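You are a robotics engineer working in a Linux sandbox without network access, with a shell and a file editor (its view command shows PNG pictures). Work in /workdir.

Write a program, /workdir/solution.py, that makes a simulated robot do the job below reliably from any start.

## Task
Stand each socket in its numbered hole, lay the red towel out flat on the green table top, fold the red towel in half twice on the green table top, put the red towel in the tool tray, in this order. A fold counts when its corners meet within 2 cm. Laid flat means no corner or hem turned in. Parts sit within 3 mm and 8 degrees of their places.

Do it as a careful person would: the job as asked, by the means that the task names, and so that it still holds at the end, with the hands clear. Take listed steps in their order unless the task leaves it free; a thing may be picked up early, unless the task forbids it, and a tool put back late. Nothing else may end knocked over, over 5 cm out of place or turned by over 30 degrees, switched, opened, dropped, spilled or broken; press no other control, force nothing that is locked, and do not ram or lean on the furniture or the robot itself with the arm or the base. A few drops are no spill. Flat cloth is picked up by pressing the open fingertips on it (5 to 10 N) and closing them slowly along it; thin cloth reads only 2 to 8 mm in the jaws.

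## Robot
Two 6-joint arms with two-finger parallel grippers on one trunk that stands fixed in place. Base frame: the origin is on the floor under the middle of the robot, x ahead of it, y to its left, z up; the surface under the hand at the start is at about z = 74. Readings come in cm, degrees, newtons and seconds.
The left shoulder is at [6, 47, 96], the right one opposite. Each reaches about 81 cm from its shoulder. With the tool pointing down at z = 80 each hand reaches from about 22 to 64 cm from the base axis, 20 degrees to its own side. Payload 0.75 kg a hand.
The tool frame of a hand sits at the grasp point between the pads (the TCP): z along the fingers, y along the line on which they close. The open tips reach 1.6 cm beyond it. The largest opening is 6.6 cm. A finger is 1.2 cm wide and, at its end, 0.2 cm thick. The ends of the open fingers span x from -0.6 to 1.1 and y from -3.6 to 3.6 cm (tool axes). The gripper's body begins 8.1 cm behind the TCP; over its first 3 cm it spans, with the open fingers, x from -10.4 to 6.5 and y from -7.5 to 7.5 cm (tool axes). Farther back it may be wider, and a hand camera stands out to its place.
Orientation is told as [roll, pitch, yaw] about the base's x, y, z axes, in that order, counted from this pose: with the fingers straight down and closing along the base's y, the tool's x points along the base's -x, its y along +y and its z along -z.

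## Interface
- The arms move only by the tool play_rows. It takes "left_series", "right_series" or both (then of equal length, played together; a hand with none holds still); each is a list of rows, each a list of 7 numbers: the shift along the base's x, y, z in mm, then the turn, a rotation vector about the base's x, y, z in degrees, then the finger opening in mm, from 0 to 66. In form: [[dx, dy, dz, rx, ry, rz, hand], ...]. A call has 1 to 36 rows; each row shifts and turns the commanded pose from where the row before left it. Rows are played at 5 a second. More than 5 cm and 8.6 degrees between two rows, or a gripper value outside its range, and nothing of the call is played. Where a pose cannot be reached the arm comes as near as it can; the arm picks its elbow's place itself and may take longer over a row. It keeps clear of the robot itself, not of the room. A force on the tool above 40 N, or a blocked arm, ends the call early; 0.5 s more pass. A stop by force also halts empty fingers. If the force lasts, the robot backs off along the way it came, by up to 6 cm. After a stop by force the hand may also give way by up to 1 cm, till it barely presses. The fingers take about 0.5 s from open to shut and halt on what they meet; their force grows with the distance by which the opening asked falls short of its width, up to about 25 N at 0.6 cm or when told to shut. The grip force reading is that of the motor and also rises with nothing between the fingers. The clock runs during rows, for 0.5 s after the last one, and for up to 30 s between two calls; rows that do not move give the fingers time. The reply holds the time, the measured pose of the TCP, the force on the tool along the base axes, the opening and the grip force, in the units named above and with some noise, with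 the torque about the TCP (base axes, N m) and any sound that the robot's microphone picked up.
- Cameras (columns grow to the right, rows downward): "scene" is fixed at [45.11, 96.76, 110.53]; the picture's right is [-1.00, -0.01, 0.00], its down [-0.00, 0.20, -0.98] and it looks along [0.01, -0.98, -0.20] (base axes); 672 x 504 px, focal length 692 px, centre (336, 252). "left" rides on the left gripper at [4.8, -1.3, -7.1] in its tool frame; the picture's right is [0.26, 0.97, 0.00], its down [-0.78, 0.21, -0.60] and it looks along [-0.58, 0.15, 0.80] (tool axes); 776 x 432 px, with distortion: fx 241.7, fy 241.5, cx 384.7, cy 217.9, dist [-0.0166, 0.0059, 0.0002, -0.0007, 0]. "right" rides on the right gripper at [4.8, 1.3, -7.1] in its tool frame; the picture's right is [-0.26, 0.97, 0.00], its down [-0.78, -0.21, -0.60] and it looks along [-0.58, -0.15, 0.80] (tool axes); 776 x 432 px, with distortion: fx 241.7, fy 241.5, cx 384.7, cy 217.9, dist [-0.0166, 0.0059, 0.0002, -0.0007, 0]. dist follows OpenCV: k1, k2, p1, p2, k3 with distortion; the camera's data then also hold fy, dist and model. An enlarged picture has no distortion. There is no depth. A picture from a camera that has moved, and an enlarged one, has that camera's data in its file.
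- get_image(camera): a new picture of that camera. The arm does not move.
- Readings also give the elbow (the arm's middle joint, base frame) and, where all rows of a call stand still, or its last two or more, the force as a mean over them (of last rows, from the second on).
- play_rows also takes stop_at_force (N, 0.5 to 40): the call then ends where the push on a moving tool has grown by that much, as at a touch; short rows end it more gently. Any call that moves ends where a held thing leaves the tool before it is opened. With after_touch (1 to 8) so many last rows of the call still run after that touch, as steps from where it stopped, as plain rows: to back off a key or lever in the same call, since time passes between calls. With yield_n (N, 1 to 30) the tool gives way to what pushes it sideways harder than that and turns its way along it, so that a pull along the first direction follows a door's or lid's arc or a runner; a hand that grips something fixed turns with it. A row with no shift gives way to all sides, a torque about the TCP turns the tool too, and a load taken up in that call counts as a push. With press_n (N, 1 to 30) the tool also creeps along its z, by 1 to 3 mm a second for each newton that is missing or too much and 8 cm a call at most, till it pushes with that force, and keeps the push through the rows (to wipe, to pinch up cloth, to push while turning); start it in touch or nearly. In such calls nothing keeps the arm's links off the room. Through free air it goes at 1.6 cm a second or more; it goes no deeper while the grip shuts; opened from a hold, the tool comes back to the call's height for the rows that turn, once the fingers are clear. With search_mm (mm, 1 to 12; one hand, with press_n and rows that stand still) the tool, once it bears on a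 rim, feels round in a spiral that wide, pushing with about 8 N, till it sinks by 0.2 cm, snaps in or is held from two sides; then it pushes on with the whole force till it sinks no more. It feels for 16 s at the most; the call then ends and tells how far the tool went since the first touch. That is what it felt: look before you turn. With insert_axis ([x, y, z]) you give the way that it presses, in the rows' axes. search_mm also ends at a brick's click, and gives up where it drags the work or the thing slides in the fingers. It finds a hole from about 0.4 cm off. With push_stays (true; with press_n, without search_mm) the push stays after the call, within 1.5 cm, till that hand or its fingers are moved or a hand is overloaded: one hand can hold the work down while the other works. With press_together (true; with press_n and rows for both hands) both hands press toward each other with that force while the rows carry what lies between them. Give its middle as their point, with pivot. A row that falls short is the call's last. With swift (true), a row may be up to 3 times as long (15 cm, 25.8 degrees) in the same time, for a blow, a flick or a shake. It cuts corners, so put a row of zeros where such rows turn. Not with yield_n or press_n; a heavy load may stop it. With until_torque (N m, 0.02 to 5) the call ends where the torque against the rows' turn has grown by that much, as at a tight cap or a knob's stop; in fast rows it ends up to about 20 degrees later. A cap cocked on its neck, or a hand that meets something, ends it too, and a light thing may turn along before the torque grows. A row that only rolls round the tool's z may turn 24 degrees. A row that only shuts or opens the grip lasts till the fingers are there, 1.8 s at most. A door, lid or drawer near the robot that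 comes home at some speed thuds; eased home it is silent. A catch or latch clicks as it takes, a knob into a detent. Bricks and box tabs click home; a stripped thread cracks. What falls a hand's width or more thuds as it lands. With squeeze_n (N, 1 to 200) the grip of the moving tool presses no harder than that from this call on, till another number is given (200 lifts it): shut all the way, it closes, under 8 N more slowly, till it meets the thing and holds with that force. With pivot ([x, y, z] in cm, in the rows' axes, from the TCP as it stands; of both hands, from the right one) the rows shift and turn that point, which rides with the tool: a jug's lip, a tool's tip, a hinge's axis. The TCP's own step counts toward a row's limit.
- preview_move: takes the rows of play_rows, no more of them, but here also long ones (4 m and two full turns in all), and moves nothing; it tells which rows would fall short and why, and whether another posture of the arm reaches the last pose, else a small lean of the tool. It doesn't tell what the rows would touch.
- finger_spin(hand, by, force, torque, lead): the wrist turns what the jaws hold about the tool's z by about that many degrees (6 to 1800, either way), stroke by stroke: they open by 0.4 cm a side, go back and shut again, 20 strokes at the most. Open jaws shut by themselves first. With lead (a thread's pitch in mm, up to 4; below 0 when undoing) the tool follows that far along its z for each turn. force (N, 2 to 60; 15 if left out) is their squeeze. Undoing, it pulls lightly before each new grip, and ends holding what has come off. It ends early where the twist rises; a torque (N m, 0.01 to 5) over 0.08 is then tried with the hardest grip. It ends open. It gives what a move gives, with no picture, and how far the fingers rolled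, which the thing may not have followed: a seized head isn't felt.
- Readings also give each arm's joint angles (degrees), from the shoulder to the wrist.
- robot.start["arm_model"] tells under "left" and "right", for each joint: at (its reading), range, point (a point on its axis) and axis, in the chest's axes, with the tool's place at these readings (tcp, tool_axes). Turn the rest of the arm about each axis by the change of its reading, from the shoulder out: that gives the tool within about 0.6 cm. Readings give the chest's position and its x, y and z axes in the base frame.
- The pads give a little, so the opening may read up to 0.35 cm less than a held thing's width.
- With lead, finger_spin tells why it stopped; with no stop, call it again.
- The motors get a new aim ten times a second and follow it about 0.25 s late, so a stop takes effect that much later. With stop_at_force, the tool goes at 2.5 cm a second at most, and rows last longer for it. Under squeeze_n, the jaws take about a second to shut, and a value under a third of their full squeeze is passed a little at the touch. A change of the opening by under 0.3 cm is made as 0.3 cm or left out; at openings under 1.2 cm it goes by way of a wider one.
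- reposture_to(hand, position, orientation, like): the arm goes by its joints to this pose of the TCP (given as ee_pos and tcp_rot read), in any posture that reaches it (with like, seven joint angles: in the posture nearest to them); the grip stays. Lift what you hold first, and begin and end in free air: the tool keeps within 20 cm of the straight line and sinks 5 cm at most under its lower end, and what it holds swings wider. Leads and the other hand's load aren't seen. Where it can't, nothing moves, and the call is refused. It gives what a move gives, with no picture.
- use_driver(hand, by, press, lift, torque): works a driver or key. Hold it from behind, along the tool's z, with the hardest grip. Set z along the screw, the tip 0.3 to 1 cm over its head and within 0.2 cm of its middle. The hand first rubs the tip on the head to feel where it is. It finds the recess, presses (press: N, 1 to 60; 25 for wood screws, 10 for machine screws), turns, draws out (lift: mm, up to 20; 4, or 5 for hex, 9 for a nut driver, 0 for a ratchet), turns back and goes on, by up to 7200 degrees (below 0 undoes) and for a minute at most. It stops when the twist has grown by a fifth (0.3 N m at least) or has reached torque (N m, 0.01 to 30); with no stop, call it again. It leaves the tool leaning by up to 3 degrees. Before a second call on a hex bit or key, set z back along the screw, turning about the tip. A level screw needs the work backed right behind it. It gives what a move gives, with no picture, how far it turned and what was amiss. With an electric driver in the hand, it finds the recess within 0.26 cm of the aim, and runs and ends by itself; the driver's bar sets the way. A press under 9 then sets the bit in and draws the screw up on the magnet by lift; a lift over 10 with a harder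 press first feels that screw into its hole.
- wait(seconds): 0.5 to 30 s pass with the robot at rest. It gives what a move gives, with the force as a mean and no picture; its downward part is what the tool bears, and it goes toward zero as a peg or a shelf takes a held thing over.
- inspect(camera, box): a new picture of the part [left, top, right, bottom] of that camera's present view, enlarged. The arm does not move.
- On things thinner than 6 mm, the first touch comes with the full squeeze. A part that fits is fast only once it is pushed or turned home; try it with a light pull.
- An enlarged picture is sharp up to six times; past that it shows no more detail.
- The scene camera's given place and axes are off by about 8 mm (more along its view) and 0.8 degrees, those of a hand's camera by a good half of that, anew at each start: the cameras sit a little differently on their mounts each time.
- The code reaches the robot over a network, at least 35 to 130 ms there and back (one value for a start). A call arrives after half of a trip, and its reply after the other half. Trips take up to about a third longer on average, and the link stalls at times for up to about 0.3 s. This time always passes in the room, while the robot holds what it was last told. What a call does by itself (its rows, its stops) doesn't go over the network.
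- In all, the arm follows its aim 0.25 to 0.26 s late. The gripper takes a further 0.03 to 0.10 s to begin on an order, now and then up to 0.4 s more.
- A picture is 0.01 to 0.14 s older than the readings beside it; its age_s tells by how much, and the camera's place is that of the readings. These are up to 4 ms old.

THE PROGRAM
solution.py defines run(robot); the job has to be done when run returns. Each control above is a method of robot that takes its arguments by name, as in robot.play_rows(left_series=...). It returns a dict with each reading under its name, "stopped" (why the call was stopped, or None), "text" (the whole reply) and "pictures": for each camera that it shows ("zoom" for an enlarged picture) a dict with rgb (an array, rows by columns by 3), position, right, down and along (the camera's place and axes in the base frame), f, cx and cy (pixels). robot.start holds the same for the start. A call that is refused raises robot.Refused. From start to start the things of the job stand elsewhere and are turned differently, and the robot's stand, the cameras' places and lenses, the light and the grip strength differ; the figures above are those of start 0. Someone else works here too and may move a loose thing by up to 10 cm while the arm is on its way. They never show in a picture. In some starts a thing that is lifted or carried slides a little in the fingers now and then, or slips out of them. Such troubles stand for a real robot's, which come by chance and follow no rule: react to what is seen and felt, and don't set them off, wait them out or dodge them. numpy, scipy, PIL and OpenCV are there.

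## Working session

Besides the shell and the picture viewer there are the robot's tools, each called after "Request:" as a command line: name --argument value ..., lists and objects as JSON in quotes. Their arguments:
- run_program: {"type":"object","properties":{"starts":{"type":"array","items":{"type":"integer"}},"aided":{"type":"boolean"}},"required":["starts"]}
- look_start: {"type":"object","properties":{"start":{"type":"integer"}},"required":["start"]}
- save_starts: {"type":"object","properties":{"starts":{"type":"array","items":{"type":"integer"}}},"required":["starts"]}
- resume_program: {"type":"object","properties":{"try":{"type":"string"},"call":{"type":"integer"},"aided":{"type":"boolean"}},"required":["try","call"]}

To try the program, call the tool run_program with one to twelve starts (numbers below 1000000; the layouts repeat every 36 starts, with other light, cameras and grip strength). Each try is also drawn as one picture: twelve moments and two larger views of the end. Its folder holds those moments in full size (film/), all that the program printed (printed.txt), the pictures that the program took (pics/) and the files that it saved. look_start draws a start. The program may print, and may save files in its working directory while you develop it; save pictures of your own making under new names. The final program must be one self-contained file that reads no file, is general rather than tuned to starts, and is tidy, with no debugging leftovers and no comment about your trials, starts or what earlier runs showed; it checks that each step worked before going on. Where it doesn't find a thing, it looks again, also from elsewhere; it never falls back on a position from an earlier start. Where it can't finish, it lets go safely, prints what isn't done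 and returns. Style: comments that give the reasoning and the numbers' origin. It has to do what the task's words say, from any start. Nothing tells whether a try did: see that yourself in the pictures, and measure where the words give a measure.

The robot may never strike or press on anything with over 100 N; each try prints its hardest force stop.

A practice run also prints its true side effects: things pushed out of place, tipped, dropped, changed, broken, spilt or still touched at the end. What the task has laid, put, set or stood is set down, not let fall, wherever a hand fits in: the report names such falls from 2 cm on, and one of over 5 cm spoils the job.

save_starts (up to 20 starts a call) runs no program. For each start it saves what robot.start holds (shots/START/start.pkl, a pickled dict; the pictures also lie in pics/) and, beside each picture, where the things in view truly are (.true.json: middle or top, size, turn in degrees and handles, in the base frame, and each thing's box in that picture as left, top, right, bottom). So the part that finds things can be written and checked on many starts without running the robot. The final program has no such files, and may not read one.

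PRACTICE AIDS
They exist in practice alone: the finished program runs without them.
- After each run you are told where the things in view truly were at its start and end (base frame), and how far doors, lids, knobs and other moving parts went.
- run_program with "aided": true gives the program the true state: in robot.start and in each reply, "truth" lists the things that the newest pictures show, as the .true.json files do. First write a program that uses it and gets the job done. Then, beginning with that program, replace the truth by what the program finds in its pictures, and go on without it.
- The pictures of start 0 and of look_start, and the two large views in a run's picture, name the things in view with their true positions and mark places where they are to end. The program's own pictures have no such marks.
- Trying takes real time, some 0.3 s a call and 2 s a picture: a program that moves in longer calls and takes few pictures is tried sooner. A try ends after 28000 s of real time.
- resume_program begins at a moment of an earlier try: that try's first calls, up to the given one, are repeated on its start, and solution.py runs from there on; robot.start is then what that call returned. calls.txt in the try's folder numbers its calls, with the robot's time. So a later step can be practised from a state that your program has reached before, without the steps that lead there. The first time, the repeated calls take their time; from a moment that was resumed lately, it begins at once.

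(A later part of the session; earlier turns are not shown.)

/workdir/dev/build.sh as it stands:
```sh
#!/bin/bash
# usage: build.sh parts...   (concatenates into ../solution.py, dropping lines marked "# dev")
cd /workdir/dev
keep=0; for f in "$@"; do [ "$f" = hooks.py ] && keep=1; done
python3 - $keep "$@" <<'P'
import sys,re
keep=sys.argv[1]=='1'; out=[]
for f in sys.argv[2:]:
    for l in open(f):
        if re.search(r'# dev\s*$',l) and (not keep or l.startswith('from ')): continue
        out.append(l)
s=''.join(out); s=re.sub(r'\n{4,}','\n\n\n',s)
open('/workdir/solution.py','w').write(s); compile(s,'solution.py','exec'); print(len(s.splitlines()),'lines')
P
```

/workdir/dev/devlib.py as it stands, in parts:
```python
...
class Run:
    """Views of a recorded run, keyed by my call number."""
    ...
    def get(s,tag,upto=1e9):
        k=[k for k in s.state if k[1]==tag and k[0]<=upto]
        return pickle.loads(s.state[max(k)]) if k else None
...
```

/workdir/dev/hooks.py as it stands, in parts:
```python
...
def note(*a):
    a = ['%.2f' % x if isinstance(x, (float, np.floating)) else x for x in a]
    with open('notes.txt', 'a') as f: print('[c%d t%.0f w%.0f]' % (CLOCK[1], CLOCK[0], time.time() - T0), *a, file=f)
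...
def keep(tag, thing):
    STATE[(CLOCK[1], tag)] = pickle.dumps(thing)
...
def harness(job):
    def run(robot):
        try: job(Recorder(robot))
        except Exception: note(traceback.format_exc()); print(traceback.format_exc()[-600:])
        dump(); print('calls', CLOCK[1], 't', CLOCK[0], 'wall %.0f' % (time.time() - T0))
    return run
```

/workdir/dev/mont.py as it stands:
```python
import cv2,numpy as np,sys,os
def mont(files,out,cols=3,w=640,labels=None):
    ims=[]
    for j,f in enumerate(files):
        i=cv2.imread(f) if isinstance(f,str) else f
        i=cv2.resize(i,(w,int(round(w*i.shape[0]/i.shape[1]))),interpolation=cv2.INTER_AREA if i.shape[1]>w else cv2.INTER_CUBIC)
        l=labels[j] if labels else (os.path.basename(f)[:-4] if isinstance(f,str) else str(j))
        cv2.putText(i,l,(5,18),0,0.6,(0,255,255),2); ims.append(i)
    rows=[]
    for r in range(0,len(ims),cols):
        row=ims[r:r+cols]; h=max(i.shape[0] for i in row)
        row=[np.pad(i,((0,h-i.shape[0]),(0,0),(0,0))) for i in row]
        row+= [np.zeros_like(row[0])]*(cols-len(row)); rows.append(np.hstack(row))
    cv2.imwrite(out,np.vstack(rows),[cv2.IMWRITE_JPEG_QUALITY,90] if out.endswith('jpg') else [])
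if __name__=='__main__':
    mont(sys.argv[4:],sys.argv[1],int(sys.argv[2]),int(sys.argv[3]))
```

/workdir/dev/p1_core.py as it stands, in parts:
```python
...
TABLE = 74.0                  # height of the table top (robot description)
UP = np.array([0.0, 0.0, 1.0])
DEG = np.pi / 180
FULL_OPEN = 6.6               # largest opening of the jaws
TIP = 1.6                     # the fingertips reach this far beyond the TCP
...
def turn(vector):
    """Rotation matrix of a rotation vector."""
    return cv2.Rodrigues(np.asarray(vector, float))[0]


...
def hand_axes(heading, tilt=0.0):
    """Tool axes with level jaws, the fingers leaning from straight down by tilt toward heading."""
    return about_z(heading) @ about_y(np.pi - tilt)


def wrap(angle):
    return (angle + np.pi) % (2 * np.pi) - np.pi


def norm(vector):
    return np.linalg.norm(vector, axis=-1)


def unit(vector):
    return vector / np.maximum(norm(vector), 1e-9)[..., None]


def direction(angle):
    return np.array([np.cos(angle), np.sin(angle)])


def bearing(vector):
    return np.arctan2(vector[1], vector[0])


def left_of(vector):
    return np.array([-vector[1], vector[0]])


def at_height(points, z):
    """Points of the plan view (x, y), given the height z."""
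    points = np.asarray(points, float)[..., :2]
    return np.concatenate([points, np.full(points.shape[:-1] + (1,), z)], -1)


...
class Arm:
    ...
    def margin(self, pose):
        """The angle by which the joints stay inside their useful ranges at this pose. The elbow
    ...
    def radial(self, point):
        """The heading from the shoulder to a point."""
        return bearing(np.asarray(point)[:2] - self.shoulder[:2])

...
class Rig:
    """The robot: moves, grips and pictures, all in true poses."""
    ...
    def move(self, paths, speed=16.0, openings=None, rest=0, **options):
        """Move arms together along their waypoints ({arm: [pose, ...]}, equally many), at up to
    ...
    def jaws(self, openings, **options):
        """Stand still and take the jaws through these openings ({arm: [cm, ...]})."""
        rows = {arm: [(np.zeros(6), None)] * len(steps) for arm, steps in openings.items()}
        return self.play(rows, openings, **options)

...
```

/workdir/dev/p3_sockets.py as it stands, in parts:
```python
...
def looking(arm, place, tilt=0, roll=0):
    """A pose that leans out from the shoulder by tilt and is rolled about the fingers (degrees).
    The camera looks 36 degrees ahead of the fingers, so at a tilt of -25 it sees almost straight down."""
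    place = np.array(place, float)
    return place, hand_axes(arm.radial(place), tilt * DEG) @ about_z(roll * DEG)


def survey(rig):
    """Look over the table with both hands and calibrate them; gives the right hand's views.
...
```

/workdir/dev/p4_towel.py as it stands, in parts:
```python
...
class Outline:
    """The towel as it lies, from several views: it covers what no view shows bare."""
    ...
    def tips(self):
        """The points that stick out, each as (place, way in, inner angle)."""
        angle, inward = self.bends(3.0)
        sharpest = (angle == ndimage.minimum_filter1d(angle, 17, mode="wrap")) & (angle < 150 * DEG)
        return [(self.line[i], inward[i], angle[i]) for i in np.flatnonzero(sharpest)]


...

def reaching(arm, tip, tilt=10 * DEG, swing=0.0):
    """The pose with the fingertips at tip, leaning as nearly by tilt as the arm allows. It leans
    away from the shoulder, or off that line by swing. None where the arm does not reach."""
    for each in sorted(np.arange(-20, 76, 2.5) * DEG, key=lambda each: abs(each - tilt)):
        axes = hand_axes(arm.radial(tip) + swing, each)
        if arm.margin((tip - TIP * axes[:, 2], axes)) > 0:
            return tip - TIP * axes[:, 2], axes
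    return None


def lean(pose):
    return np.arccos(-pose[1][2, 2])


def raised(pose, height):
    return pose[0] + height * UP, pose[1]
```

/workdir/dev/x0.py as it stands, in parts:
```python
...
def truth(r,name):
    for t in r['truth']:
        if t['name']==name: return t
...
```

```bash
cd /workdir/dev; python3 - <<'E'
s=open('p4_towel.py').read()
a=s.index('def reaching'); b=s.index('def lean')
s=s[:a]+'''def tipped(tip, axes):
    """The pose that has the fingertips at tip."""
    return tip - TIP * axes[:, 2], axes


def reaching(arm, tip, heading, least=0.0):
    """A pose in free air: the hand has this heading, and leans away from the shoulder as little
    as it must to bring the fingertips to tip. None where the arm does not reach."""
    out = at_height(left_of(direction(arm.radial(tip))), 0)
    for tilt in sorted(np.arange(-20, 76, 2.5) * DEG, key=lambda tilt: abs(tilt - least)):
        pose = tipped(tip, turn(-tilt * out) @ hand_axes(heading))
        if arm.margin(pose) > 0:
            return pose
    return None


def pinching(arm, place, across, leeway):
    """The pose for a pinch at a place on the table. The jaws are level, so that both fingertips
    touch, and close along the angle across, or off it by up to leeway. Also gives a cost."""
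    best = (np.inf, None, None)
    tip = at_height(place, TABLE)
    for off in np.arange(-leeway, leeway + 1e-6, 15 * DEG):
        for side in (-1, 1):
            heading = across + off + side * np.pi / 2
            swing = wrap(heading - arm.radial(tip))
            for tilt in np.arange(0, 36, 5) * DEG * (1 if abs(swing) < np.pi / 2 else -1):
                axes = hand_axes(heading, tilt)
                if abs(swing) < 125 * DEG and min(arm.margin(tipped(tip + rise * UP, axes)) for rise in (-1, 4)) > 0:
                    cost = abs(off) + abs(tilt) + 0.2 * abs(swing)
                    best = min(best, (cost, axes, (arm.radial(tip) + swing, across + off)), key=lambda each: each[0])
                    break
    return best


'''+s[b:]
open('p4_towel.py','w').write(s)
E
cat > e8.py <<'E'
from p4_towel import *  # dev
from hooks import *  # dev

V = {}
MID = 6.0
def tw(tag):
    t = TRUTH.get('red towel')
    note(tag, *[(k, v) if k not in ('own_corners', 'lies_open', 'top_z') else v for k, v in t.items() if k not in ('name', 'box', 'corners', 'centre')])
    return np.array(t['own_corners'])

def look(rig, first=False):
    views = []
    stops = [(((44, 16 + 3, 106), -5, 30), ((44, -16 + 3, 106), -3, -30)), (((38, 14 + 3, 106), -5, -30), ((38, -14 + 3, 106), -5, 30))]
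    if first:
        stops = [(((38, 6, 102), 8, -20), ((42, -30, 106), -12, 30)), (((36, 8, 104), 10, 20), ((44, -22, 106), -5, -30))]
    for k, pair in enumerate(stops):
        rig.move({arm: [looking(arm, *stop)] for arm, stop in zip(rig.arms, pair)}, rest=2, openings={a: FULL_OPEN for a in rig.arms})
        views += [rig.look(arm) for arm in rig.arms]
    o = Outline(views); keep('outline', (o.line, 4))
    note('OUTLINE area', o.area, 'middle', o.middle); tw('seen')
    return o

class Grip:
    """inner: where the inner finger lands; across: the angle from the outer to the inner finger."""
    def __init__(s, arm, inner, across, leeway=45 * DEG):
        s.arm, s.inner = arm, inner
        s.cost, s.axes, angles = pinching(arm, inner - V['w'] / 2 * direction(across), across, leeway)
        if s.axes is not None:
            s.heading, s.across = angles
            s.place = inner - V['w'] / 2 * direction(s.across)
    def pose(s, z): return tipped(at_height(s.place, z), s.axes)

def pinch(rig, grips):
    w = V['w']
    rig.move({g.arm: [reaching(g.arm, at_height(g.place, TABLE + 9), g.heading, abs(lean(g.pose(0))))] for g in grips}, openings={g.arm: w for g in grips})
    rig.move({g.arm: [g.pose(TABLE + 3)] for g in grips}, speed=8)
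    rig.move({g.arm: [g.pose(TABLE + 1.2)] for g in grips}, speed=5)
    note('above', *[x for g in grips for x in (g.arm.name, g.inner, int(g.heading / DEG), int(lean(g.arm.pose()) / DEG), g.arm.tip() - at_height(g.place, TABLE), g.arm.force[2])])
    depth = {g.arm: V['f'] * norm(g.place - g.arm.shoulder[:2]) ** 2 / 19000 for g in grips}
    goal = {g.arm: TABLE + 0.3 - depth[g.arm] for g in grips}
    rig.move({g.arm: [g.pose(goal[g.arm])] for g in grips}, speed=3, rest=1)
    short = {g.arm: g.arm.tip()[2] - goal[g.arm] for g in grips}
    note('pressed', *[x for g in grips for x in (g.arm.tip() - at_height(g.place, TABLE), 'short', short[g.arm], 'of', depth[g.arm], g.arm.force)])
    rig.jaws({g.arm: list(np.linspace(w, 1.3, 4)[1:]) + [0.0] for g in grips}, squeeze_n=V['sq'])
    note('shut', *[g.arm.opening for g in grips]); tw('shut')
    rig.move({g.arm: [raised(g.arm.pose(), short[g.arm] + 3)] for g in grips}, speed=5)
    note('lifted', *[x for g in grips for x in (g.arm.tip(), g.arm.opening)]); tw('lifted')
    for g in grips: rig.look(g.arm)

def carry(rig, ways, speed=12, rest=0):
    ok = rig.move({arm: [reaching(arm, np.array(p, float), h) for p, h in way] for arm, way in ways.items()}, speed=speed, rest=rest)
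    note('carried', ok, *[x for arm in ways for x in (arm.tip() - ways[arm][-1][0], arm.opening)])
    return ok

def release(rig, arms):
    rig.jaws({arm: [3.0] for arm in arms}); tw('opened')
    rig.move({arm: [raised(arm.pose(), 4)] for arm in arms}, speed=5); tw('left')
    for arm in arms: rig.look(arm)
    rig.move({arm: [looking(arm, arm.tip() + 10 * UP, 15)] for arm in arms}, speed=12)

def spread(rig, grips, hang):
    pinch(rig, grips)
    line = grips[0].inner - grips[1].inner
    spin = wrap(np.pi / 2 - bearing(line))
    head = {g.arm: g.heading + spin for g in grips}
    for arm in head:
        r = arm.radial((48, MID + 15 * arm.side))
        head[arm] = r + np.clip(wrap(head[arm] - r), -125 * DEG, 125 * DEG)
    def at(arm, x, z, width): return np.array([x, MID + arm.side * width / 2, z]), head[arm]
    def through(stops, **k): return carry(rig, {arm: [at(arm, x, z, width) for x, z in stops] for arm in rig.arms}, **k)
    width = max(norm(line) - 1, 16)
    centre = (grips[0].inner + grips[1].inner) / 2
    def share(g, t):
        c = centre + t * (np.array([50, MID]) - centre)
        p = c + g.arm.side * (norm(line) + t * (width - norm(line))) / 2 * direction(bearing(line) + t * spin)
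        return at_height(p, 84 + 14 * t), g.heading + t * (head[g.arm] - g.heading)
    carry(rig, {g.arm: [share(g, t) for t in (0.1, 0.4, 0.7, 1)] for g in grips}); tw('hang')
    lag = 0
    while width < 46 and lag < 0.8:
        before = rig.left.tip()[1] - rig.right.tip()[1]
        rig.move({arm: [(arm.pose()[0] + [0, arm.side * 1.0, 0], arm.pose()[1])] for arm in rig.arms}, speed=4, rest=1)
        width = rig.left.tip()[1] - rig.right.tip()[1]
        lag += 2.0 - (width - before)
        note('wider', width, 'lag', lag, rig.left.opening, rig.right.opening)
    tw('taut')
    rig.move({arm: [(arm.pose()[0] - [0, arm.side * (lag + 1.0) / 2, 0], arm.pose()[1])] for arm in rig.arms}, speed=4)
    width = rig.left.tip()[1] - rig.right.tip()[1]; note('eased', width)
    top = TABLE + (37 if hang and width < 29 else 27)
    through([(58, top + 1), (66, top + 2)], rest=2); tw('far'); rig.robot.get_image(camera='scene')
    near = V['near']
    through([(54, top - 3), (46, (top + 74) / 2 + 2), (near + 5, 79), (near + 2, 76.2)], speed=10); tw('dragged')
    through([(near, 75.0)], speed=4); tw('down')
    release(rig, rig.arms)

def corner_grip(arm, place, inward, other):
    n = bearing(inward)
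    square = bearing(other - place) + np.pi / 2
    square += np.pi * (abs(wrap(square - n)) > np.pi / 2)
    across = n if V['diag'] else n + np.clip(wrap(square - n), -45 * DEG, 45 * DEG)
    return Grip(arm, place + V['b'] * (1.15 if V['diag'] else 1.41) * inward, across)

def choose(rig, o):
    corners = tw('choose')
    cands = []
    for place, inward, angle in o.tips():
        d = norm(corners[:, :2] - place); i = int(d.argmin())
        cands.append((place, inward, angle, i if d[i] < 1.8 else None))
    note('tips', *[(c[0].round(1).tolist(), int(c[2] / DEG), c[3]) for c in cands])
    pairs = []
    for a, b in itertools.permutations(cands, 2):
        d = a[0] - b[0]
        if norm(d) < 16 or d[1] < -0.1 * norm(d): continue
        adjacent = a[3] is not None and b[3] is not None and (a[3] - b[3]) % 2 == 1
        long = adjacent and a[3] + b[3] == 3
        diagonal = a[3] is not None and b[3] is not None and not adjacent
        score = 60 * adjacent + 40 * long - 30 * diagonal + 20 * ((a[3] is not None) + (b[3] is not None)) + 0.5 * norm(d) + 5 * d[1] / norm(d) - 0.1 * (abs(a[2] / DEG - 90) + abs(b[2] / DEG - 90))
        pairs.append((score, a, b, adjacent))
    for score, a, b, adjacent in sorted(pairs, key=lambda p: -p[0]):
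        grips = [corner_grip(rig.left, a[0], a[1], b[0]), corner_grip(rig.right, b[0], b[1], a[0])]
        if all(g.axes is not None for g in grips):
            note('CHOSEN', score, a[3], b[3])
            return grips, adjacent
    return None, None

def fold(rig, grips, targets, height):
    pinch(rig, grips)
    carry(rig, {g.arm: [(at_height(g.inner + t * (p - g.inner), TABLE + h), g.heading) for t, h in ((0.2, 0.6 * height), (0.5, height), (0.75, 0.7 * height), (0.95, 3))] for g, p in zip(grips, targets)}, speed=8); tw('over')
    carry(rig, {g.arm: [(at_height(p, TABLE + 1.2), g.heading)] for g, p in zip(grips, targets)}, speed=4); tw('down')
    release(rig, [g.arm for g in grips])

def box(o):
    rect = cv2.minAreaRect(o.line.astype(np.float32)); p = cv2.boxPoints(rect).astype(float)
    p = p[np.argsort(p[:, 1])]; r, l = p[:2], p[2:]
    return l[l[:, 0].argmin()], l[l[:, 0].argmax()], r[r[:, 0].argmin()], r[r[:, 0].argmax()]   # near-left, far-left, near-right, far-right

def job(robot):
    keep('start', robot.start)
    c = TRUTH['red towel']['centre']
    V.update(VARIANTS[min(VARIANTS, key=lambda k: norm(np.array(k) - c[:2]))]); note('VARIANT', V)
    V['near'] = TRUTH['green table top']['top'][0] - 34 + 6 if 'top' in TRUTH['green table top'] else 34
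    rig = Rig(robot)
    survey(rig)
    o = look(rig, True)
    for k in range(5):
        nl, fl, nr, fr = box(o)
        if TRUTH['red towel']['lies_open'] > 0.94 and norm(nl - nr) > 34: break
        grips, adjacent = choose(rig, o)
        if grips is None:
            tip = min(o.tips(), key=lambda t: norm(t[0] - [42, 8]))
            g = Grip(rig.right, tip[0] + 3 * tip[1], bearing(tip[1]), 90 * DEG)
            pinch(rig, [g]); carry(rig, {rig.right: [((*g.place, 82), g.heading), ((46, 8, 80), g.heading), ((46, 8, 75), g.heading)]}); release(rig, [rig.right])
        else:
            spread(rig, grips, adjacent)
        o = look(rig)
    else:
        return
    note('FLAT')
    u, v = unit(fl + fr - nl - nr), unit(nl + fl - nr - fr); b = V['b']
    grips = [corner_grip(rig.left, fl, unit(-u - v), fr), corner_grip(rig.right, fr, unit(v - u), fl)]
    mid = (nl + fl + nr + fr) / 4
    fold(rig, grips, [g.inner - 2 * ((g.inner - mid) @ u) * u for g in grips], 10)
    o = look(rig); note('FOLD1')
    nl, fl, nr, fr = box(o); v = unit(nl + fl - nr - fr)
    g = Grip(rig.left, (nl + fl) / 2 - (b + 0.4) * v, bearing(-v))
    fold(rig, [g], [(nr + fr) / 2 + (b + 0.4) * v], 14)
    o = look(rig); note('FOLD2')

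VARIANTS = {(54.6, -22.7): dict(b=2.0, w=4.0, f=6, sq=200, diag=False),   # 0
            (50.0, -18.5): dict(b=2.0, w=4.0, f=6, sq=10, diag=False),    # 4
            (50.3, -14.3): dict(b=2.6, w=4.5, f=6, sq=10, diag=False),    # 17
            (46.8, -17.8): dict(b=2.6, w=4.5, f=4, sq=200, diag=False),   # 29
            (46.3, -16.9): dict(b=2.2, w=4.0, f=6, sq=10, diag=True),     # 3
            (51.2, -15.2): dict(b=1.5, w=3.5, f=5, sq=10, diag=False)}    # 16
run = harness(job)
E
python3 - <<'E'
from devlib import *
import e8
from e8 import *
r=Run('011_start17'); rig=r.rig; V.update(b=2,w=4,diag=False)
print(r.truth[5]['green table top'])
for stops in ([(((44, 16 + 3, 106), -5, 30), ((44, -16 + 3, 106), -3, -30)), (((38, 14 + 3, 106), -5, -30), ((38, -14 + 3, 106), -5, 30))],[(((38, 6, 102), 8, -20), ((42, -30, 106), -12, 30)), (((36, 8, 104), 10, 20), ((44, -22, 106), -5, -30))]):
    for pair in stops: print([round(a.margin(looking(a,*s))/DEG) for a,s in zip(rig.arms,pair)])
for arm,p in ((rig.left,(58,23)),(rig.right,(58,-11)),(rig.right,(63,-11)),(rig.left,(32,23)),(rig.right,(32,-11))):
    g=Grip(arm,np.array(p,float),np.pi); print(p,g.heading/DEG,g.across/DEG,lean(g.pose(0))/DEG)
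for arm in rig.arms:
  for w in (16,25,35,44):
    print(arm.name,w,[None if (p:=reaching(arm,np.array([x,6+arm.side*w/2,z]),-arm.side*np.pi/2)) is None else round(lean(p)/DEG) for x,z in [(50,98),(58,102),(66,103),(66,113),(54,98),(46,90),(37,79),(32,75)]])
E
```

```text
{'name': 'green table top', 'top': [60.0, 7.7, 74.0], 'size': [142.6, 68.0], 'yaw': 90.0}
[17, 0]
[22, 13]
[31, 16]
[40, 18]
(58, 23) -89.99999999999993 180.0 0.0
(58, -11) 74.99999999999999 165.0 25.000000000000004
(63, -11) 45.00000000000001 135.0 35.00000000000002
(32, 23) -90.0 180.0 0.0
(32, -11) 89.99999999999999 180.0 0.0
left 16 [0, 23, 40, 52, 10, 0, 0, 0]
left 25 [0, 18, 35, 47, 2, 0, 0, 0]
left 35 [0, 10, 30, 43, 0, 0, 0, 0]
left 44 [0, 8, 28, 40, 0, 0, 0, 0]
right 16 [20, 40, 58, 70, 28, 8, 0, 0]
right 25 [13, 32, 50, 63, 20, 0, 0, 0]
right 35 [5, 25, 43, 55, 13, 0, 0, 0]
right 44 [0, 20, 38, 50, 8, 0, 0, 0]
```

```bash
cd /workdir/dev; sed -i 's/^MID = 6.0/MID = 4.0/; s/((44, -16 + 3, 106), -3, -30)/((43, -16 + 2, 106), -3, -30)/' e8.py; ./build.sh p1_core.py p2_vision.py p3_sockets.py p4_towel.py hooks.py e8.py
```

```text
1557 lines
```

Request:
run_program --starts '[0,4,17,29,3,16]' --aided true

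```text
start 0: the program ran to its end; ended at 223 s after 147 calls; force stops 0; side effects: none; picture: runs/012_start0/film.png
truly, at the start (base frame, cm): socket block middle [77.5, -44.6, 75.3], turned 77.0 degrees; thirteen millimetre socket middle [54.6, -42.2, 76.3], turned -2.0 degrees; seventeen millimetre socket middle [38.7, -52.1, 76.3], turned -2.0 degrees; nineteen millimetre socket middle [46.9, -46.9, 76.3], turned -2.0 degrees; twenty-two millimetre socket middle [54.2, -52.6, 76.3], turned -2.0 degrees; twenty-seven millimetre socket middle [39.6, -41.6, 76.3], turned -2.0 degrees; red towel middle [54.6, -22.7, 75.8], its own corners [[49.1, -19.0, 74.1], [43.8, -29.2, 75.4], [61.3, -28.1, 74.1], [65.0, -9.6, 74.1]], 32% lying open; green table top top [65.0, 7.7, 74.0], turned 90.0 degrees; tray top [47.4, -46.9, 74.4], turned -2.0 degrees; tool tray middle [47.4, -46.9, 75.1], turned -2.0 degrees
truly, at the end (base frame, cm): socket block middle [77.5, -44.6, 75.3], turned 77.0 degrees; thirteen millimetre socket middle [54.6, -42.2, 76.3], turned -2.0 degrees; seventeen millimetre socket middle [38.7, -52.1, 76.3], turned -2.0 degrees; nineteen millimetre socket middle [46.9, -46.9, 76.3], turned -2.0 degrees; twenty-two millimetre socket middle [54.2, -52.6, 76.3], turned -2.0 degrees; twenty-seven millimetre socket middle [39.6, -41.6, 76.3], turned -2.0 degrees; red towel middle [48.2, 29.8, 76.4], its own corners [[56.9, 34.0, 74.2], [46.9, 35.8, 74.1], [50.4, 40.4, 74.1], [34.7, 28.7, 75.1]], 22% lying open; green table top top [65.0, 7.7, 74.0], turned 90.0 degrees; tray top [47.4, -46.9, 74.4], turned -2.0 degrees
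ne 1382, in run
    try: job(Recorder(robot))
         ~~~^^^^^^^^^^^^^^^^^
  File "solution.py", line 1534, in job
    pinch(rig, [g]); carry(rig, {rig.right: [((*g.place, 82), g.heading), ((46, 8, 80), g.heading), ((46, 8, 75), g.heading)]}); release(rig, [rig.right])
    ~~~~~^^^^^^^^^^
  File "solution.py", line 1418, in pinch
    rig.move({g.arm: [reaching(g.arm, at_height(g.place, TABLE + 9), g.heading, abs(lean(g.pose(0))))] for g in grips}, openings={g.arm: w for g in grips})
                                                ^^^^^^^
AttributeError: 'Grip' object has no attribute 'place'

calls 147 t 222.4 wall 595

start 4: the program ran to its end; ended at 275 s after 172 calls; force stops 0; side effects: none; picture: runs/012_start4/film.png
truly, at the start (base frame, cm): socket block middle [73.0, -40.4, 75.3], turned -86.0 degrees; thirteen millimetre socket middle [44.8, -53.2, 76.3], turned -89.0 degrees; seventeen millimetre socket middle [34.0, -37.9, 76.3], turned -89.0 degrees; nineteen millimetre socket middle [39.6, -45.8, 76.3], turned -89.0 degrees; twenty-two millimetre socket middle [34.3, -53.4, 76.3], turned -89.0 degrees; twenty-seven millimetre socket middle [44.5, -38.2, 76.3], turned -89.0 degrees; red towel middle [50.0, -18.5, 75.8], its own corners [[46.1, -19.2, 74.1], [46.7, -30.9, 77.6], [51.9, -28.3, 74.7], [57.9, -5.7, 74.1]], 28% lying open; green table top top [60.0, 7.7, 74.0], turned 90.0 degrees; tray top [39.6, -46.3, 74.4], turned -89.0 degrees; tool tray middle [39.6, -46.3, 75.1], turned -89.0 degrees
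truly, at the end (base frame, cm): socket block middle [73.0, -40.4, 75.3], turned -86.0 degrees; thirteen millimetre socket middle [44.8, -53.2, 76.3], turned -89.0 degrees; seventeen millimetre socket middle [34.0, -37.9, 76.3], turned -89.0 degrees; nineteen millimetre socket middle [39.6, -45.8, 76.3], turned -89.0 degrees; twenty-two millimetre socket middle [34.3, -53.4, 76.3], turned -89.0 degrees; twenty-seven millimetre socket middle [44.5, -38.2, 76.3], turned -89.0 degrees; red towel middle [49.3, 2.9, 75.1], its own corners [[37.1, 2.3, 75.5], [43.1, -14.1, 74.1], [60.2, -7.2, 74.5], [47.3, 10.7, 76.0]], 43% lying open; green table top top [60.0, 7.7, 74.0], turned 90.0 degrees; tray top [39.6, -46.3, 74.4], turned -89.0 degrees
calls 172 t 274.4 wall 446

start 17: the program ran to its end; ended at 99 s after 65 calls; force stops 0; side effects: none; picture: runs/012_start17/film.png
truly, at the start (base frame, cm): socket block middle [77.7, -43.9, 75.3], turned 27.0 degrees; thirteen millimetre socket middle [45.5, -55.3, 76.3], turned -90.0 degrees; seventeen millimetre socket middle [35.0, -39.8, 76.3], turned -90.0 degrees; nineteen millimetre socket middle [40.5, -47.8, 76.3], turned -90.0 degrees; twenty-two millimetre socket middle [35.0, -55.3, 76.3], turned -90.0 degrees; twenty-seven millimetre socket middle [45.5, -40.3, 76.3], turned -90.0 degrees; red towel middle [50.3, -14.3, 75.7], its own corners [[45.7, -14.0, 74.1], [46.1, -26.3, 77.6], [56.5, -22.7, 74.1], [57.2, -2.6, 74.1]], 29% lying open; green table top top [60.0, 7.7, 74.0], turned 90.0 degrees; tray top [40.5, -48.3, 74.4], turned -90.0 degrees; tool tray middle [40.5, -48.3, 75.1], turned -90.0 degrees
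truly, at the end (base frame, cm): socket block middle [77.7, -43.9, 75.3], turned 27.0 degrees; thirteen millimetre socket middle [45.5, -55.3, 76.3], turned -90.0 degrees; seventeen millimetre socket middle [35.0, -39.8, 76.3], turned -90.0 degrees; nineteen millimetre socket middle [40.5, -47.8, 76.3], turned -90.0 degrees; twenty-two millimetre socket middle [35.0, -55.3, 76.3], turned -90.0 degrees; twenty-seven millimetre socket middle [45.5, -40.3, 76.3], turned -90.0 degrees; red towel middle [43.9, 27.2, 75.2], its own corners [[33.9, 27.2, 74.1], [47.3, 19.1, 76.5], [60.6, 26.6, 74.1], [49.5, 31.8, 74.1]], 33% lying open; green table top top [60.0, 7.7, 74.0], turned 90.0 degrees; tray top [40.5, -48.3, 74.4], turned -90.0 degrees
ne 1382, in run
    try: job(Recorder(robot))
         ~~~^^^^^^^^^^^^^^^^^
  File "solution.py", line 1534, in job
    pinch(rig, [g]); carry(rig, {rig.right: [((*g.place, 82), g.heading), ((46, 8, 80), g.heading), ((46, 8, 75), g.heading)]}); release(rig, [rig.right])
    ~~~~~^^^^^^^^^^
  File "solution.py", line 1418, in pinch
    rig.move({g.arm: [reaching(g.arm, at_height(g.place, TABLE + 9), g.heading, abs(lean(g.pose(0))))] for g in grips}, openings={g.arm: w for g in grips})
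                                                ^^^^^^^
AttributeError: 'Grip' object has no attribute 'place'

calls 65 t 98.5 wall 258

start 29: the program ran to its end; ended at 276 s after 165 calls; force stops 0; side effects: none; picture: runs/012_start29/film.png
truly, at the start (base frame, cm): socket block middle [62.9, -51.2, 75.3], turned 99.0 degrees; thirteen millimetre socket middle [45.1, -54.2, 76.3], turned -90.0 degrees; seventeen millimetre socket middle [34.7, -38.6, 76.3], turned -90.0 degrees; nineteen millimetre socket middle [40.1, -46.7, 76.3], turned -90.0 degrees; twenty-two millimetre socket middle [34.6, -54.1, 76.3], turned -90.0 degrees; twenty-seven millimetre socket middle [45.2, -39.2, 76.3], turned -90.0 degrees; red towel middle [46.8, -17.8, 75.7], its own corners [[43.7, -14.5, 74.1], [35.4, -24.3, 77.6], [47.2, -32.4, 74.1], [61.9, -10.4, 74.1]], 36% lying open; green table top top [60.0, 7.7, 74.0], turned 90.0 degrees; tray top [40.1, -47.2, 74.4], turned -90.0 degrees; tool tray middle [40.1, -47.2, 75.1], turned -90.0 degrees
truly, at the end (base frame, cm): socket block middle [62.9, -51.2, 75.3], turned 99.0 degrees; thirteen millimetre socket middle [45.1, -54.2, 76.3], turned -90.0 degrees; seventeen millimetre socket middle [34.7, -38.6, 76.3], turned -90.0 degrees; nineteen millimetre socket middle [40.1, -46.7, 76.3], turned -90.0 degrees; twenty-two millimetre socket middle [34.6, -54.1, 76.3], turned -90.0 degrees; twenty-seven millimetre socket middle [45.2, -39.2, 76.3], turned -90.0 degrees; red towel middle [41.8, 4.8, 75.1], its own corners [[33.8, 16.6, 76.3], [33.1, -8.3, 76.6], [59.9, -4.2, 74.1], [48.8, 14.9, 74.3]], 55% lying open; green table top top [60.0, 7.7, 74.0], turned 90.0 degrees; tray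 top [40.1, -47.2, 74.4], turned -90.0 degrees
calls 165 t 275.3 wall 712

start 3: the program ran to its end; ended at 125 s after 81 calls; force stops 0; side effects: none; picture: runs/012_start3/film.png
truly, at the start (base frame, cm): socket block middle [72.7, -42.4, 75.3], turned 158.0 degrees; thirteen millimetre socket middle [44.3, -54.1, 76.3], turned -91.0 degrees; seventeen millimetre socket middle [34.1, -38.4, 76.3], turned -91.0 degrees; nineteen millimetre socket middle [39.5, -46.5, 76.3], turned -91.0 degrees; twenty-two millimetre socket middle [33.8, -53.9, 76.3], turned -91.0 degrees; twenty-seven millimetre socket middle [44.6, -39.1, 76.3], turned -91.0 degrees; red towel middle [46.3, -16.9, 75.9], its own corners [[43.7, -12.4, 74.1], [35.2, -22.7, 77.5], [46.1, -32.2, 74.1], [60.1, -9.3, 74.1]], 34% lying open; green table top top [60.0, 7.7, 74.0], turned 90.0 degrees; tray top [39.5, -47.0, 74.4], turned -91.0 degrees; tool tray middle [39.5, -47.0, 75.1], turned -91.0 degrees
truly, at the end (base frame, cm): socket block middle [72.7, -42.4, 75.3], turned 158.0 degrees; thirteen millimetre socket middle [44.3, -54.1, 76.3], turned -91.0 degrees; seventeen millimetre socket middle [34.1, -38.4, 76.3], turned -91.0 degrees; nineteen millimetre socket middle [39.5, -46.5, 76.3], turned -91.0 degrees; twenty-two millimetre socket middle [33.8, -53.9, 76.3], turned -91.0 degrees; twenty-seven millimetre socket middle [44.6, -39.1, 76.3], turned -91.0 degrees; red towel middle [42.7, 26.5, 75.3], its own corners [[34.8, 29.0, 74.1], [54.1, 26.0, 74.1], [60.5, 21.2, 74.1], [45.9, 37.4, 74.6]], 33% lying open; green table top top [60.0, 7.7, 74.0], turned 90.0 degrees; tray top [39.5, -47.0, 74.4], turned -91.0 degrees
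ne 1382, in run
    try: job(Recorder(robot))
         ~~~^^^^^^^^^^^^^^^^^
  File "solution.py", line 1534, in job
    pinch(rig, [g]); carry(rig, {rig.right: [((*g.place, 82), g.heading), ((46, 8, 80), g.heading), ((46, 8, 75), g.heading)]}); release(rig, [rig.right])
    ~~~~~^^^^^^^^^^
  File "solution.py", line 1418, in pinch
    rig.move({g.arm: [reaching(g.arm, at_height(g.place, TABLE + 9), g.heading, abs(lean(g.pose(0))))] for g in grips}, openings={g.arm: w for g in grips})
                                                ^^^^^^^
AttributeError: 'Grip' object has no attribute 'place'

calls 81 t 124.8 wall 331

start 16: the program ran to its end; ended at 100 s after 64 calls; force stops 0; side effects: none; picture: runs/012_start16/film.png
truly, at the start (base frame, cm): socket block middle [75.0, -50.1, 75.3], turned -178.0 degrees; thirteen millimetre socket middle [43.1, -55.2, 76.3], turned -91.0 degrees; seventeen millimetre socket middle [32.8, -39.6, 76.3], turned -91.0 degrees; nineteen millimetre socket middle [38.2, -47.6, 76.3], turned -91.0 degrees; twenty-two millimetre socket middle [32.6, -55.1, 76.3], turned -91.0 degrees; twenty-seven millimetre socket middle [43.3, -40.2, 76.3], turned -91.0 degrees; red towel middle [51.2, -15.2, 75.7], its own corners [[46.8, -16.0, 74.1], [44.7, -26.1, 77.6], [50.4, -23.3, 74.1], [60.2, -6.3, 74.1]], 28% lying open; green table top top [60.0, 7.7, 74.0], turned 90.0 degrees; tray top [38.2, -48.1, 74.4], turned -91.0 degrees; tool tray middle [38.2, -48.1, 75.1], turned -91.0 degrees
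truly, at the end (base frame, cm): socket block middle [75.0, -50.1, 75.3], turned -178.0 degrees; thirteen millimetre socket middle [43.1, -55.2, 76.3], turned -91.0 degrees; seventeen millimetre socket middle [32.8, -39.6, 76.3], turned -91.0 degrees; nineteen millimetre socket middle [38.2, -47.6, 76.3], turned -91.0 degrees; twenty-two millimetre socket middle [32.6, -55.1, 76.3], turned -91.0 degrees; twenty-seven millimetre socket middle [43.3, -40.2, 76.3], turned -91.0 degrees; red towel middle [45.9, 24.2, 75.4], its own corners [[50.3, 32.6, 74.2], [42.2, 18.2, 74.1], [58.3, 22.6, 74.1], [40.7, 31.9, 74.1]], 27% lying open; green table top top [60.0, 7.7, 74.0], turned 90.0 degrees; tray top [38.2, -48.1, 74.4], turned -91.0 degrees
ne 1382, in run
    try: job(Recorder(robot))
         ~~~^^^^^^^^^^^^^^^^^
  File "solution.py", line 1534, in job
    pinch(rig, [g]); carry(rig, {rig.right: [((*g.place, 82), g.heading), ((46, 8, 80), g.heading), ((46, 8, 75), g.heading)]}); release(rig, [rig.right])
    ~~~~~^^^^^^^^^^
  File "solution.py", line 1418, in pinch
    rig.move({g.arm: [reaching(g.arm, at_height(g.place, TABLE + 9), g.heading, abs(lean(g.pose(0))))] for g in grips}, openings={g.arm: w for g in grips})
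                                                ^^^^^^^
AttributeError: 'Grip' object has no attribute 'place'

calls 64 t 100.0 wall 259
```

```bash
cd /workdir/dev; for s in 0 4 17 29 3 16; do echo == $s; grep -h "VARIANT\|above\|pressed\|shut [0-9]\|STOP\|KEY\|CHOSEN" ../runs/012_start$s/notes.txt | sed 's/ t[0-9]* w[0-9]*\]/]/; s/; the commanded.*//; s/  */ /g' | cut -c1-170 | head -14; done
```

```text
== 0
[c0] VARIANT {'b': 2.0, 'w': 4.0, 'f': 6, 'sq': 200, 'diag': False}
[c27] above right [ 52.44 -18.38] -8 0 [0.11 0.05 1.28] 1.30
[c28] pressed [0.37 0.22 0.36] short 1.04 of 0.99 [-8.4 -4.6 11. ]
[c29] shut 0.84
[c29] shut 79.00 [[49.4, -18.9, 74.1], [43.3, -28.1, 75.5], [61.5, -28.2, 74.1], [66.4, -9.5, 74.1]] 0.34
[c37] KEY left hand out of reach, approached as far as the arm can row 1 (row 1: the arm would meet the other arm; short by 0.4 cm and 1.0 degrees)
[c42] CHOSEN 37.55 3 None
[c45] above left [62.86 7.63] -7 35 [0.1 0. 1.26] 2.70 right [40.33 -6.44] 75 0 [-0.09 -0.08 1.15] 2.00
[c46] pressed [ 0.55 -0.38 0.76] short 1.93 of 1.47 [-6.6 6.4 10.8] [0.31 0.37 0.33] short 0.89 of 0.86 [-3.6 -5.2 9.7]
[c47] shut 0.00 0.30
[c47] shut 78.50 [[42.0, 4.2, 74.1], [38.1, -6.3, 74.2], [55.1, -17.1, 74.1], [65.0, 9.6, 74.1]] 0.46
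[c48] STOPPED stopped in row 5 (left hand): the held thing left the tool
[c78] CHOSEN 30.05 3 None
[c81] above left [49.2 -7.16] -81 34 [ 0.04 -0. 1.18] 2.30 right [ 57.56 -22.5 ] -25 0 [-0.11 -0.06 1.19] 2.30
== 4
[c0] VARIANT {'b': 2.0, 'w': 4.0, 'f': 6, 'sq': 10, 'diag': False}
[c27] above right [ 45.84 -13.96] 23 0 [0.23 0.05 1.4 ] 2.40
[c28] pressed [0.25 0.16 0.41] short 0.97 of 0.87 [-3.4 -5.2 14.3]
[c29] shut 0.36
[c29] shut 80.20 [[45.1, -17.9, 74.1], [46.4, -30.5, 77.6], [51.7, -28.1, 74.8], [59.0, -5.5, 74.1]] 0.29
[c36] KEY right hand out of reach, approached as far as the arm can row 5 (row 5: the arm is stretched; short by 0.7 cm and 3.0 degrees)
[c42] CHOSEN 148.78 3 0
[c45] above left [56.78 7.28] -1 15 [-0.14 0.01 1.21] 1.70 right [40.4 0.83] 16 5 [0.08 0.23 1.46] 1.70
[c46] pressed [ 0.32 -0.35 0.46] short 1.43 of 1.26 [-7.5 5.8 13.3] [0.17 0.28 0.48] short 1.32 of 1.14 [ 0.1 0. 18.6]
[c47] shut 1.51 0.00
[c47] shut 80.30 [[38.9, 1.0, 74.1], [41.2, -11.3, 77.7], [45.9, -12.2, 74.2], [59.7, 8.7, 74.2]] 0.32
[c48] STOPPED stopped in row 5 (right hand): the held thing left the tool
[c51] STOPPED stopped in row 14 (left hand): the held thing left the tool
[c83] CHOSEN 37.24 None 1
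== 17
[c0] VARIANT {'b': 2.6, 'w': 4.5, 'f': 6, 'sq': 10, 'diag': False}
[c24] CHOSEN 30.80 None 1
[c27] above left [ 46.61 -10.32] -80 35 [-0.12 0.01 1.19] 3.60 right [ 46.76 -22.49] -41 0 [0.06 0.06 1.24] 2.40
[c28] pressed [ 0.6 -0.62 0.87] short 2.09 of 1.52 [-6.6 8.3 11.3] [0.17 0.11 0.17] short 0.52 of 0.65 [-0.3 0.8 11.7]
[c29] STOPPED stopped in row 3 (left hand): the held thing left the tool
[c29] shut 1.26 1.20
[c29] shut 80.50 [[45.7, -14.8, 74.1], [45.0, -26.6, 76.2], [56.6, -22.5, 74.1], [57.4, -2.5, 74.1]] 0.29
== 29
[c0] VARIANT {'b': 2.6, 'w': 4.5, 'f': 4, 'sq': 200, 'diag': False}
[c27] above right [ 45.1 -11.68] -23 0 [0.15 0.07 1.29] 1.60
[c28] pressed [0.1 0.07 0.25] short 0.58 of 0.63 [ 1.1 2.7 14.5]
[c29] shut 0.32
[c29] shut 80.00 [[43.3, -11.6, 74.1], [35.2, -23.5, 77.6], [47.1, -32.2, 74.1], [62.1, -8.9, 74.1]] 0.38
[c37] KEY left hand out of reach, approached as far as the arm can row 1 (row 1: the arm would meet the other arm; short by 0.3 cm and 1.0 degrees)
[c42] CHOSEN 33.48 3 None
[c45] above left [54.85 5.06] -81 35 [ 0.07 -0.01 1.19] 2.60 right [39.26 -8.1 ] 33 0 [0.11 0.04 1.42] 1.80
[c46] pressed [ 0.31 -0.22 0.63] short 1.24 of 0.91 [ 2.7 -0.9 10.3] [-0. 0.05 0.22] short 0.46 of 0.54 [-1.9 -3.5 8.2]
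[c47] shut 0.27 0.48
[c47] shut 79.20 [[38.2, 3.4, 74.1], [39.4, -9.9, 75.6], [47.4, -16.1, 74.1], [56.9, 6.8, 75.1]] 0.37
[c81] CHOSEN 156.27 3 0
[c84] above left [29.3 22. ] -32 0 [-0.1 -0. 1.18] 2.20 right [42.61 -2.44] 121 10 [ 0.03 -0.13 1.23] 1.50
[c85] pressed [0.04 0.11 0.13] short 0.07 of 0.24 [-0.1 0.9 3.9] [0.38 0.3 0.42] short 0.88 of 0.75 [-8.3 -8.4 8.9]
== 3
[c0] VARIANT {'b': 2.2, 'w': 4.0, 'f': 6, 'sq': 10, 'diag': True}
[c27] above right [ 45.44 -12.04] 23 0 [0.11 0.12 1.37] 2.10
[c28] pressed [0.43 0.34 0.29] short 0.89 of 0.90 [-7.4 -7.5 9.9]
[c29] shut 1.20
[c29] shut 80.80 [[43.7, -11.1, 74.0], [35.1, -21.9, 77.6], [45.9, -32.0, 74.1], [60.1, -9.2, 74.1]] 0.34
[c36] KEY right hand out of reach, approached as far as the arm can row 7 (row 7: the arm is stretched; short by 0.5 cm and 2.0 degrees)
[c37] KEY right hand out of reach, approached as far as the arm can row 1 (row 1: the arm would meet the other arm; short by 1.0 cm and 0.0 degrees)
[c42] CHOSEN 34.31 None 2
[c45] above left [46.34 7.47] -1 0 [-0.12 0.13 1.13] 2.40 right [ 43.67 -13.92] -36 0 [-0.01 -0.09 1.17] 1.90
[c46] pressed [ 0.18 -0.22 0.24] short 0.90 of 0.96 [-5.2 3.8 9.4] [0.26 0.29 0.18] short 0.61 of 0.73 [-4.6 -4.3 8.3]
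[c47] shut 0.32 0.00
[c47] shut 78.60 [[40.2, 8.0, 74.2], [34.5, -0.8, 75.8], [42.9, -14.7, 74.0], [64.4, 1.1, 74.1]] 0.43
[c48] STOPPED stopped in row 4 (right hand): the held thing left the tool
== 16
[c0] VARIANT {'b': 1.5, 'w': 3.5, 'f': 5, 'sq': 10, 'diag': False}
[c24] CHOSEN 1.40 None None
[c27] above left [47.85 -9.72] -53 34 [-0.03 -0.02 1.26] 3.50 right [ 63.01 -17.03] -23 20 [ 0.03 -0.05 1.26] 1.50
[c28] pressed [ 0.52 -0.5 0.72] short 1.73 of 1.31 [-6.2 7.2 8.5] [0.1 0.02 0.38] short 1.12 of 1.05 [-15.8 -9.2 12.7]
[c29] shut 0.20 0.00
[c29] shut 80.00 [[46.9, -16.2, 74.1], [44.8, -26.2, 77.6], [50.6, -23.7, 74.2], [58.9, -6.2, 74.1]] 0.27
```

```bash
cd /workdir/dev; python3 - <<'E'
import re
for s in (0,4,17,29,3,16):
    L=open(f'../runs/012_start{s}/notes.txt').read().splitlines(); print('==',s,L[0][20:])
    for i,l in enumerate(L):
        if ' above ' in l:
            t=re.findall(r'(left|right) \[[^\]]*\] (-?\d+) (\d+)',l)
            sh=re.findall(r'short (-?[\d.]+) of ([\d.]+)',L[i+1])
            rest=L[i+2:]; end=next((j for j,x in enumerate(rest) if ' above ' in x),len(rest)); rest=rest[:end]
            op=[x.split('shut ')[1] for x in rest if re.search(r'shut [\d. ]+$',x)]
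            st=[re.sub(r'\[(c\d+).*\((\w+) hand\).*',r'\1 \2',x) for x in rest if 'left the tool' in x]
            last=[x.split('] ',1)[1] for x in rest if 'eased' in x or 'OUTLINE' in x]
            print(l.split()[0],t,sh,op,st,[x[:19] for x in last])
E
python3 t_out.py 6 012_start4 012_start29 012_start0
```

```text
== 0 'b': 2.0, 'w': 4.0, 'f': 6, 'sq': 200, 'diag': False}
[c27 [('right', '-8', '0')] [('1.04', '0.99')] ['0.84'] [] ['OUTLINE area 496.01']
[c45 [('left', '-7', '35'), ('right', '75', '0')] [('1.93', '1.47'), ('0.89', '0.86')] ['0.00 0.30'] ['c48 left'] ['eased 45.93', 'OUTLINE area 439.81']
[c81 [('left', '-81', '34'), ('right', '-25', '0')] [('1.90', '1.47'), ('0.89', '0.97')] ['1.05 0.84'] [] ['eased 21.28', 'OUTLINE area 271.10']
[c110 [('left', '-86', '0'), ('right', '94', '0')] [('0.54', '0.63'), ('1.07', '1.01')] ['1.11 0.00'] [] ['eased 46.97', 'OUTLINE area 218.72']
== 4 'b': 2.0, 'w': 4.0, 'f': 6, 'sq': 10, 'diag': False}
[c27 [('right', '23', '0')] [('0.97', '0.87')] ['0.36'] [] ['OUTLINE area 347.07']
[c45 [('left', '-1', '15'), ('right', '16', '5')] [('1.43', '1.26'), ('1.32', '1.14')] ['1.51 0.00'] ['c48 right', 'c51 left'] ['eased 46.61', 'OUTLINE area 420.09']
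[c86 [('left', '-118', '0'), ('right', '118', '0')] [('0.87', '0.88'), ('0.80', '0.82')] ['1.08 1.39'] ['c89 left'] ['eased 45.52', 'OUTLINE area 484.15']
[c123 [('left', '-70', '0'), ('right', '126', '2')] [] ['3.34 3.36'] [] ['eased 22.85', 'OUTLINE area 484.81']
[c149 [('left', '-69', '1'), ('right', '127', '2')] [] ['0.05 0.00'] [] ['eased 15.20', 'OUTLINE area 484.66']
== 17 'b': 2.6, 'w': 4.5, 'f': 6, 'sq': 10, 'diag': False}
[c27 [('left', '-80', '35'), ('right', '-41', '0')] [('2.09', '1.52'), ('0.52', '0.65')] ['1.26 1.20'] ['c29 left'] ['eased 47.08', 'OUTLINE area 366.38']
== 29 'b': 2.6, 'w': 4.5, 'f': 4, 'sq': 200, 'diag': False}
[c27 [('right', '-23', '0')] [('0.58', '0.63')] ['0.32'] [] ['OUTLINE area 246.64']
[c45 [('left', '-81', '35'), ('right', '33', '0')] [('1.24', '0.91'), ('0.46', '0.54')] ['0.27 0.48'] [] ['eased 44.33', 'OUTLINE area 662.67']
[c84 [('left', '-32', '0'), ('right', '121', '10')] [('0.07', '0.24'), ('0.88', '0.75')] ['0.22 0.17'] [] ['eased 30.40', 'OUTLINE area 775.56']
[c112 [('left', '-61', '0'), ('right', '85', '0')] [('0.23', '0.32'), ('0.65', '0.67')] ['0.39 0.20'] [] ['eased 43.46', 'OUTLINE area 489.19']
[c142 [('left', '-9', '35'), ('right', '23', '0')] [('1.28', '0.90'), ('0.25', '0.33')] ['0.22 0.17'] [] ['eased 18.94', 'OUTLINE area 637.91']
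== 3 'b': 2.2, 'w': 4.0, 'f': 6, 'sq': 10, 'diag': True}
[c27 [('right', '23', '0')] [('0.89', '0.90')] ['1.20'] [] ['OUTLINE area 473.12']
[c45 [('left', '-1', '0'), ('right', '-36', '0')] [('0.90', '0.96'), ('0.61', '0.73')] ['0.32 0.00'] ['c48 right'] ['eased 46.55', 'OUTLINE area 365.10']
== 16 'b': 1.5, 'w': 3.5, 'f': 5, 'sq': 10, 'diag': False}
[c27 [('left', '-53', '34'), ('right', '-23', '20')] [('1.73', '1.31'), ('1.12', '1.05')] ['0.20 0.00'] [] ['eased 45.09', 'OUTLINE area 302.22']
```

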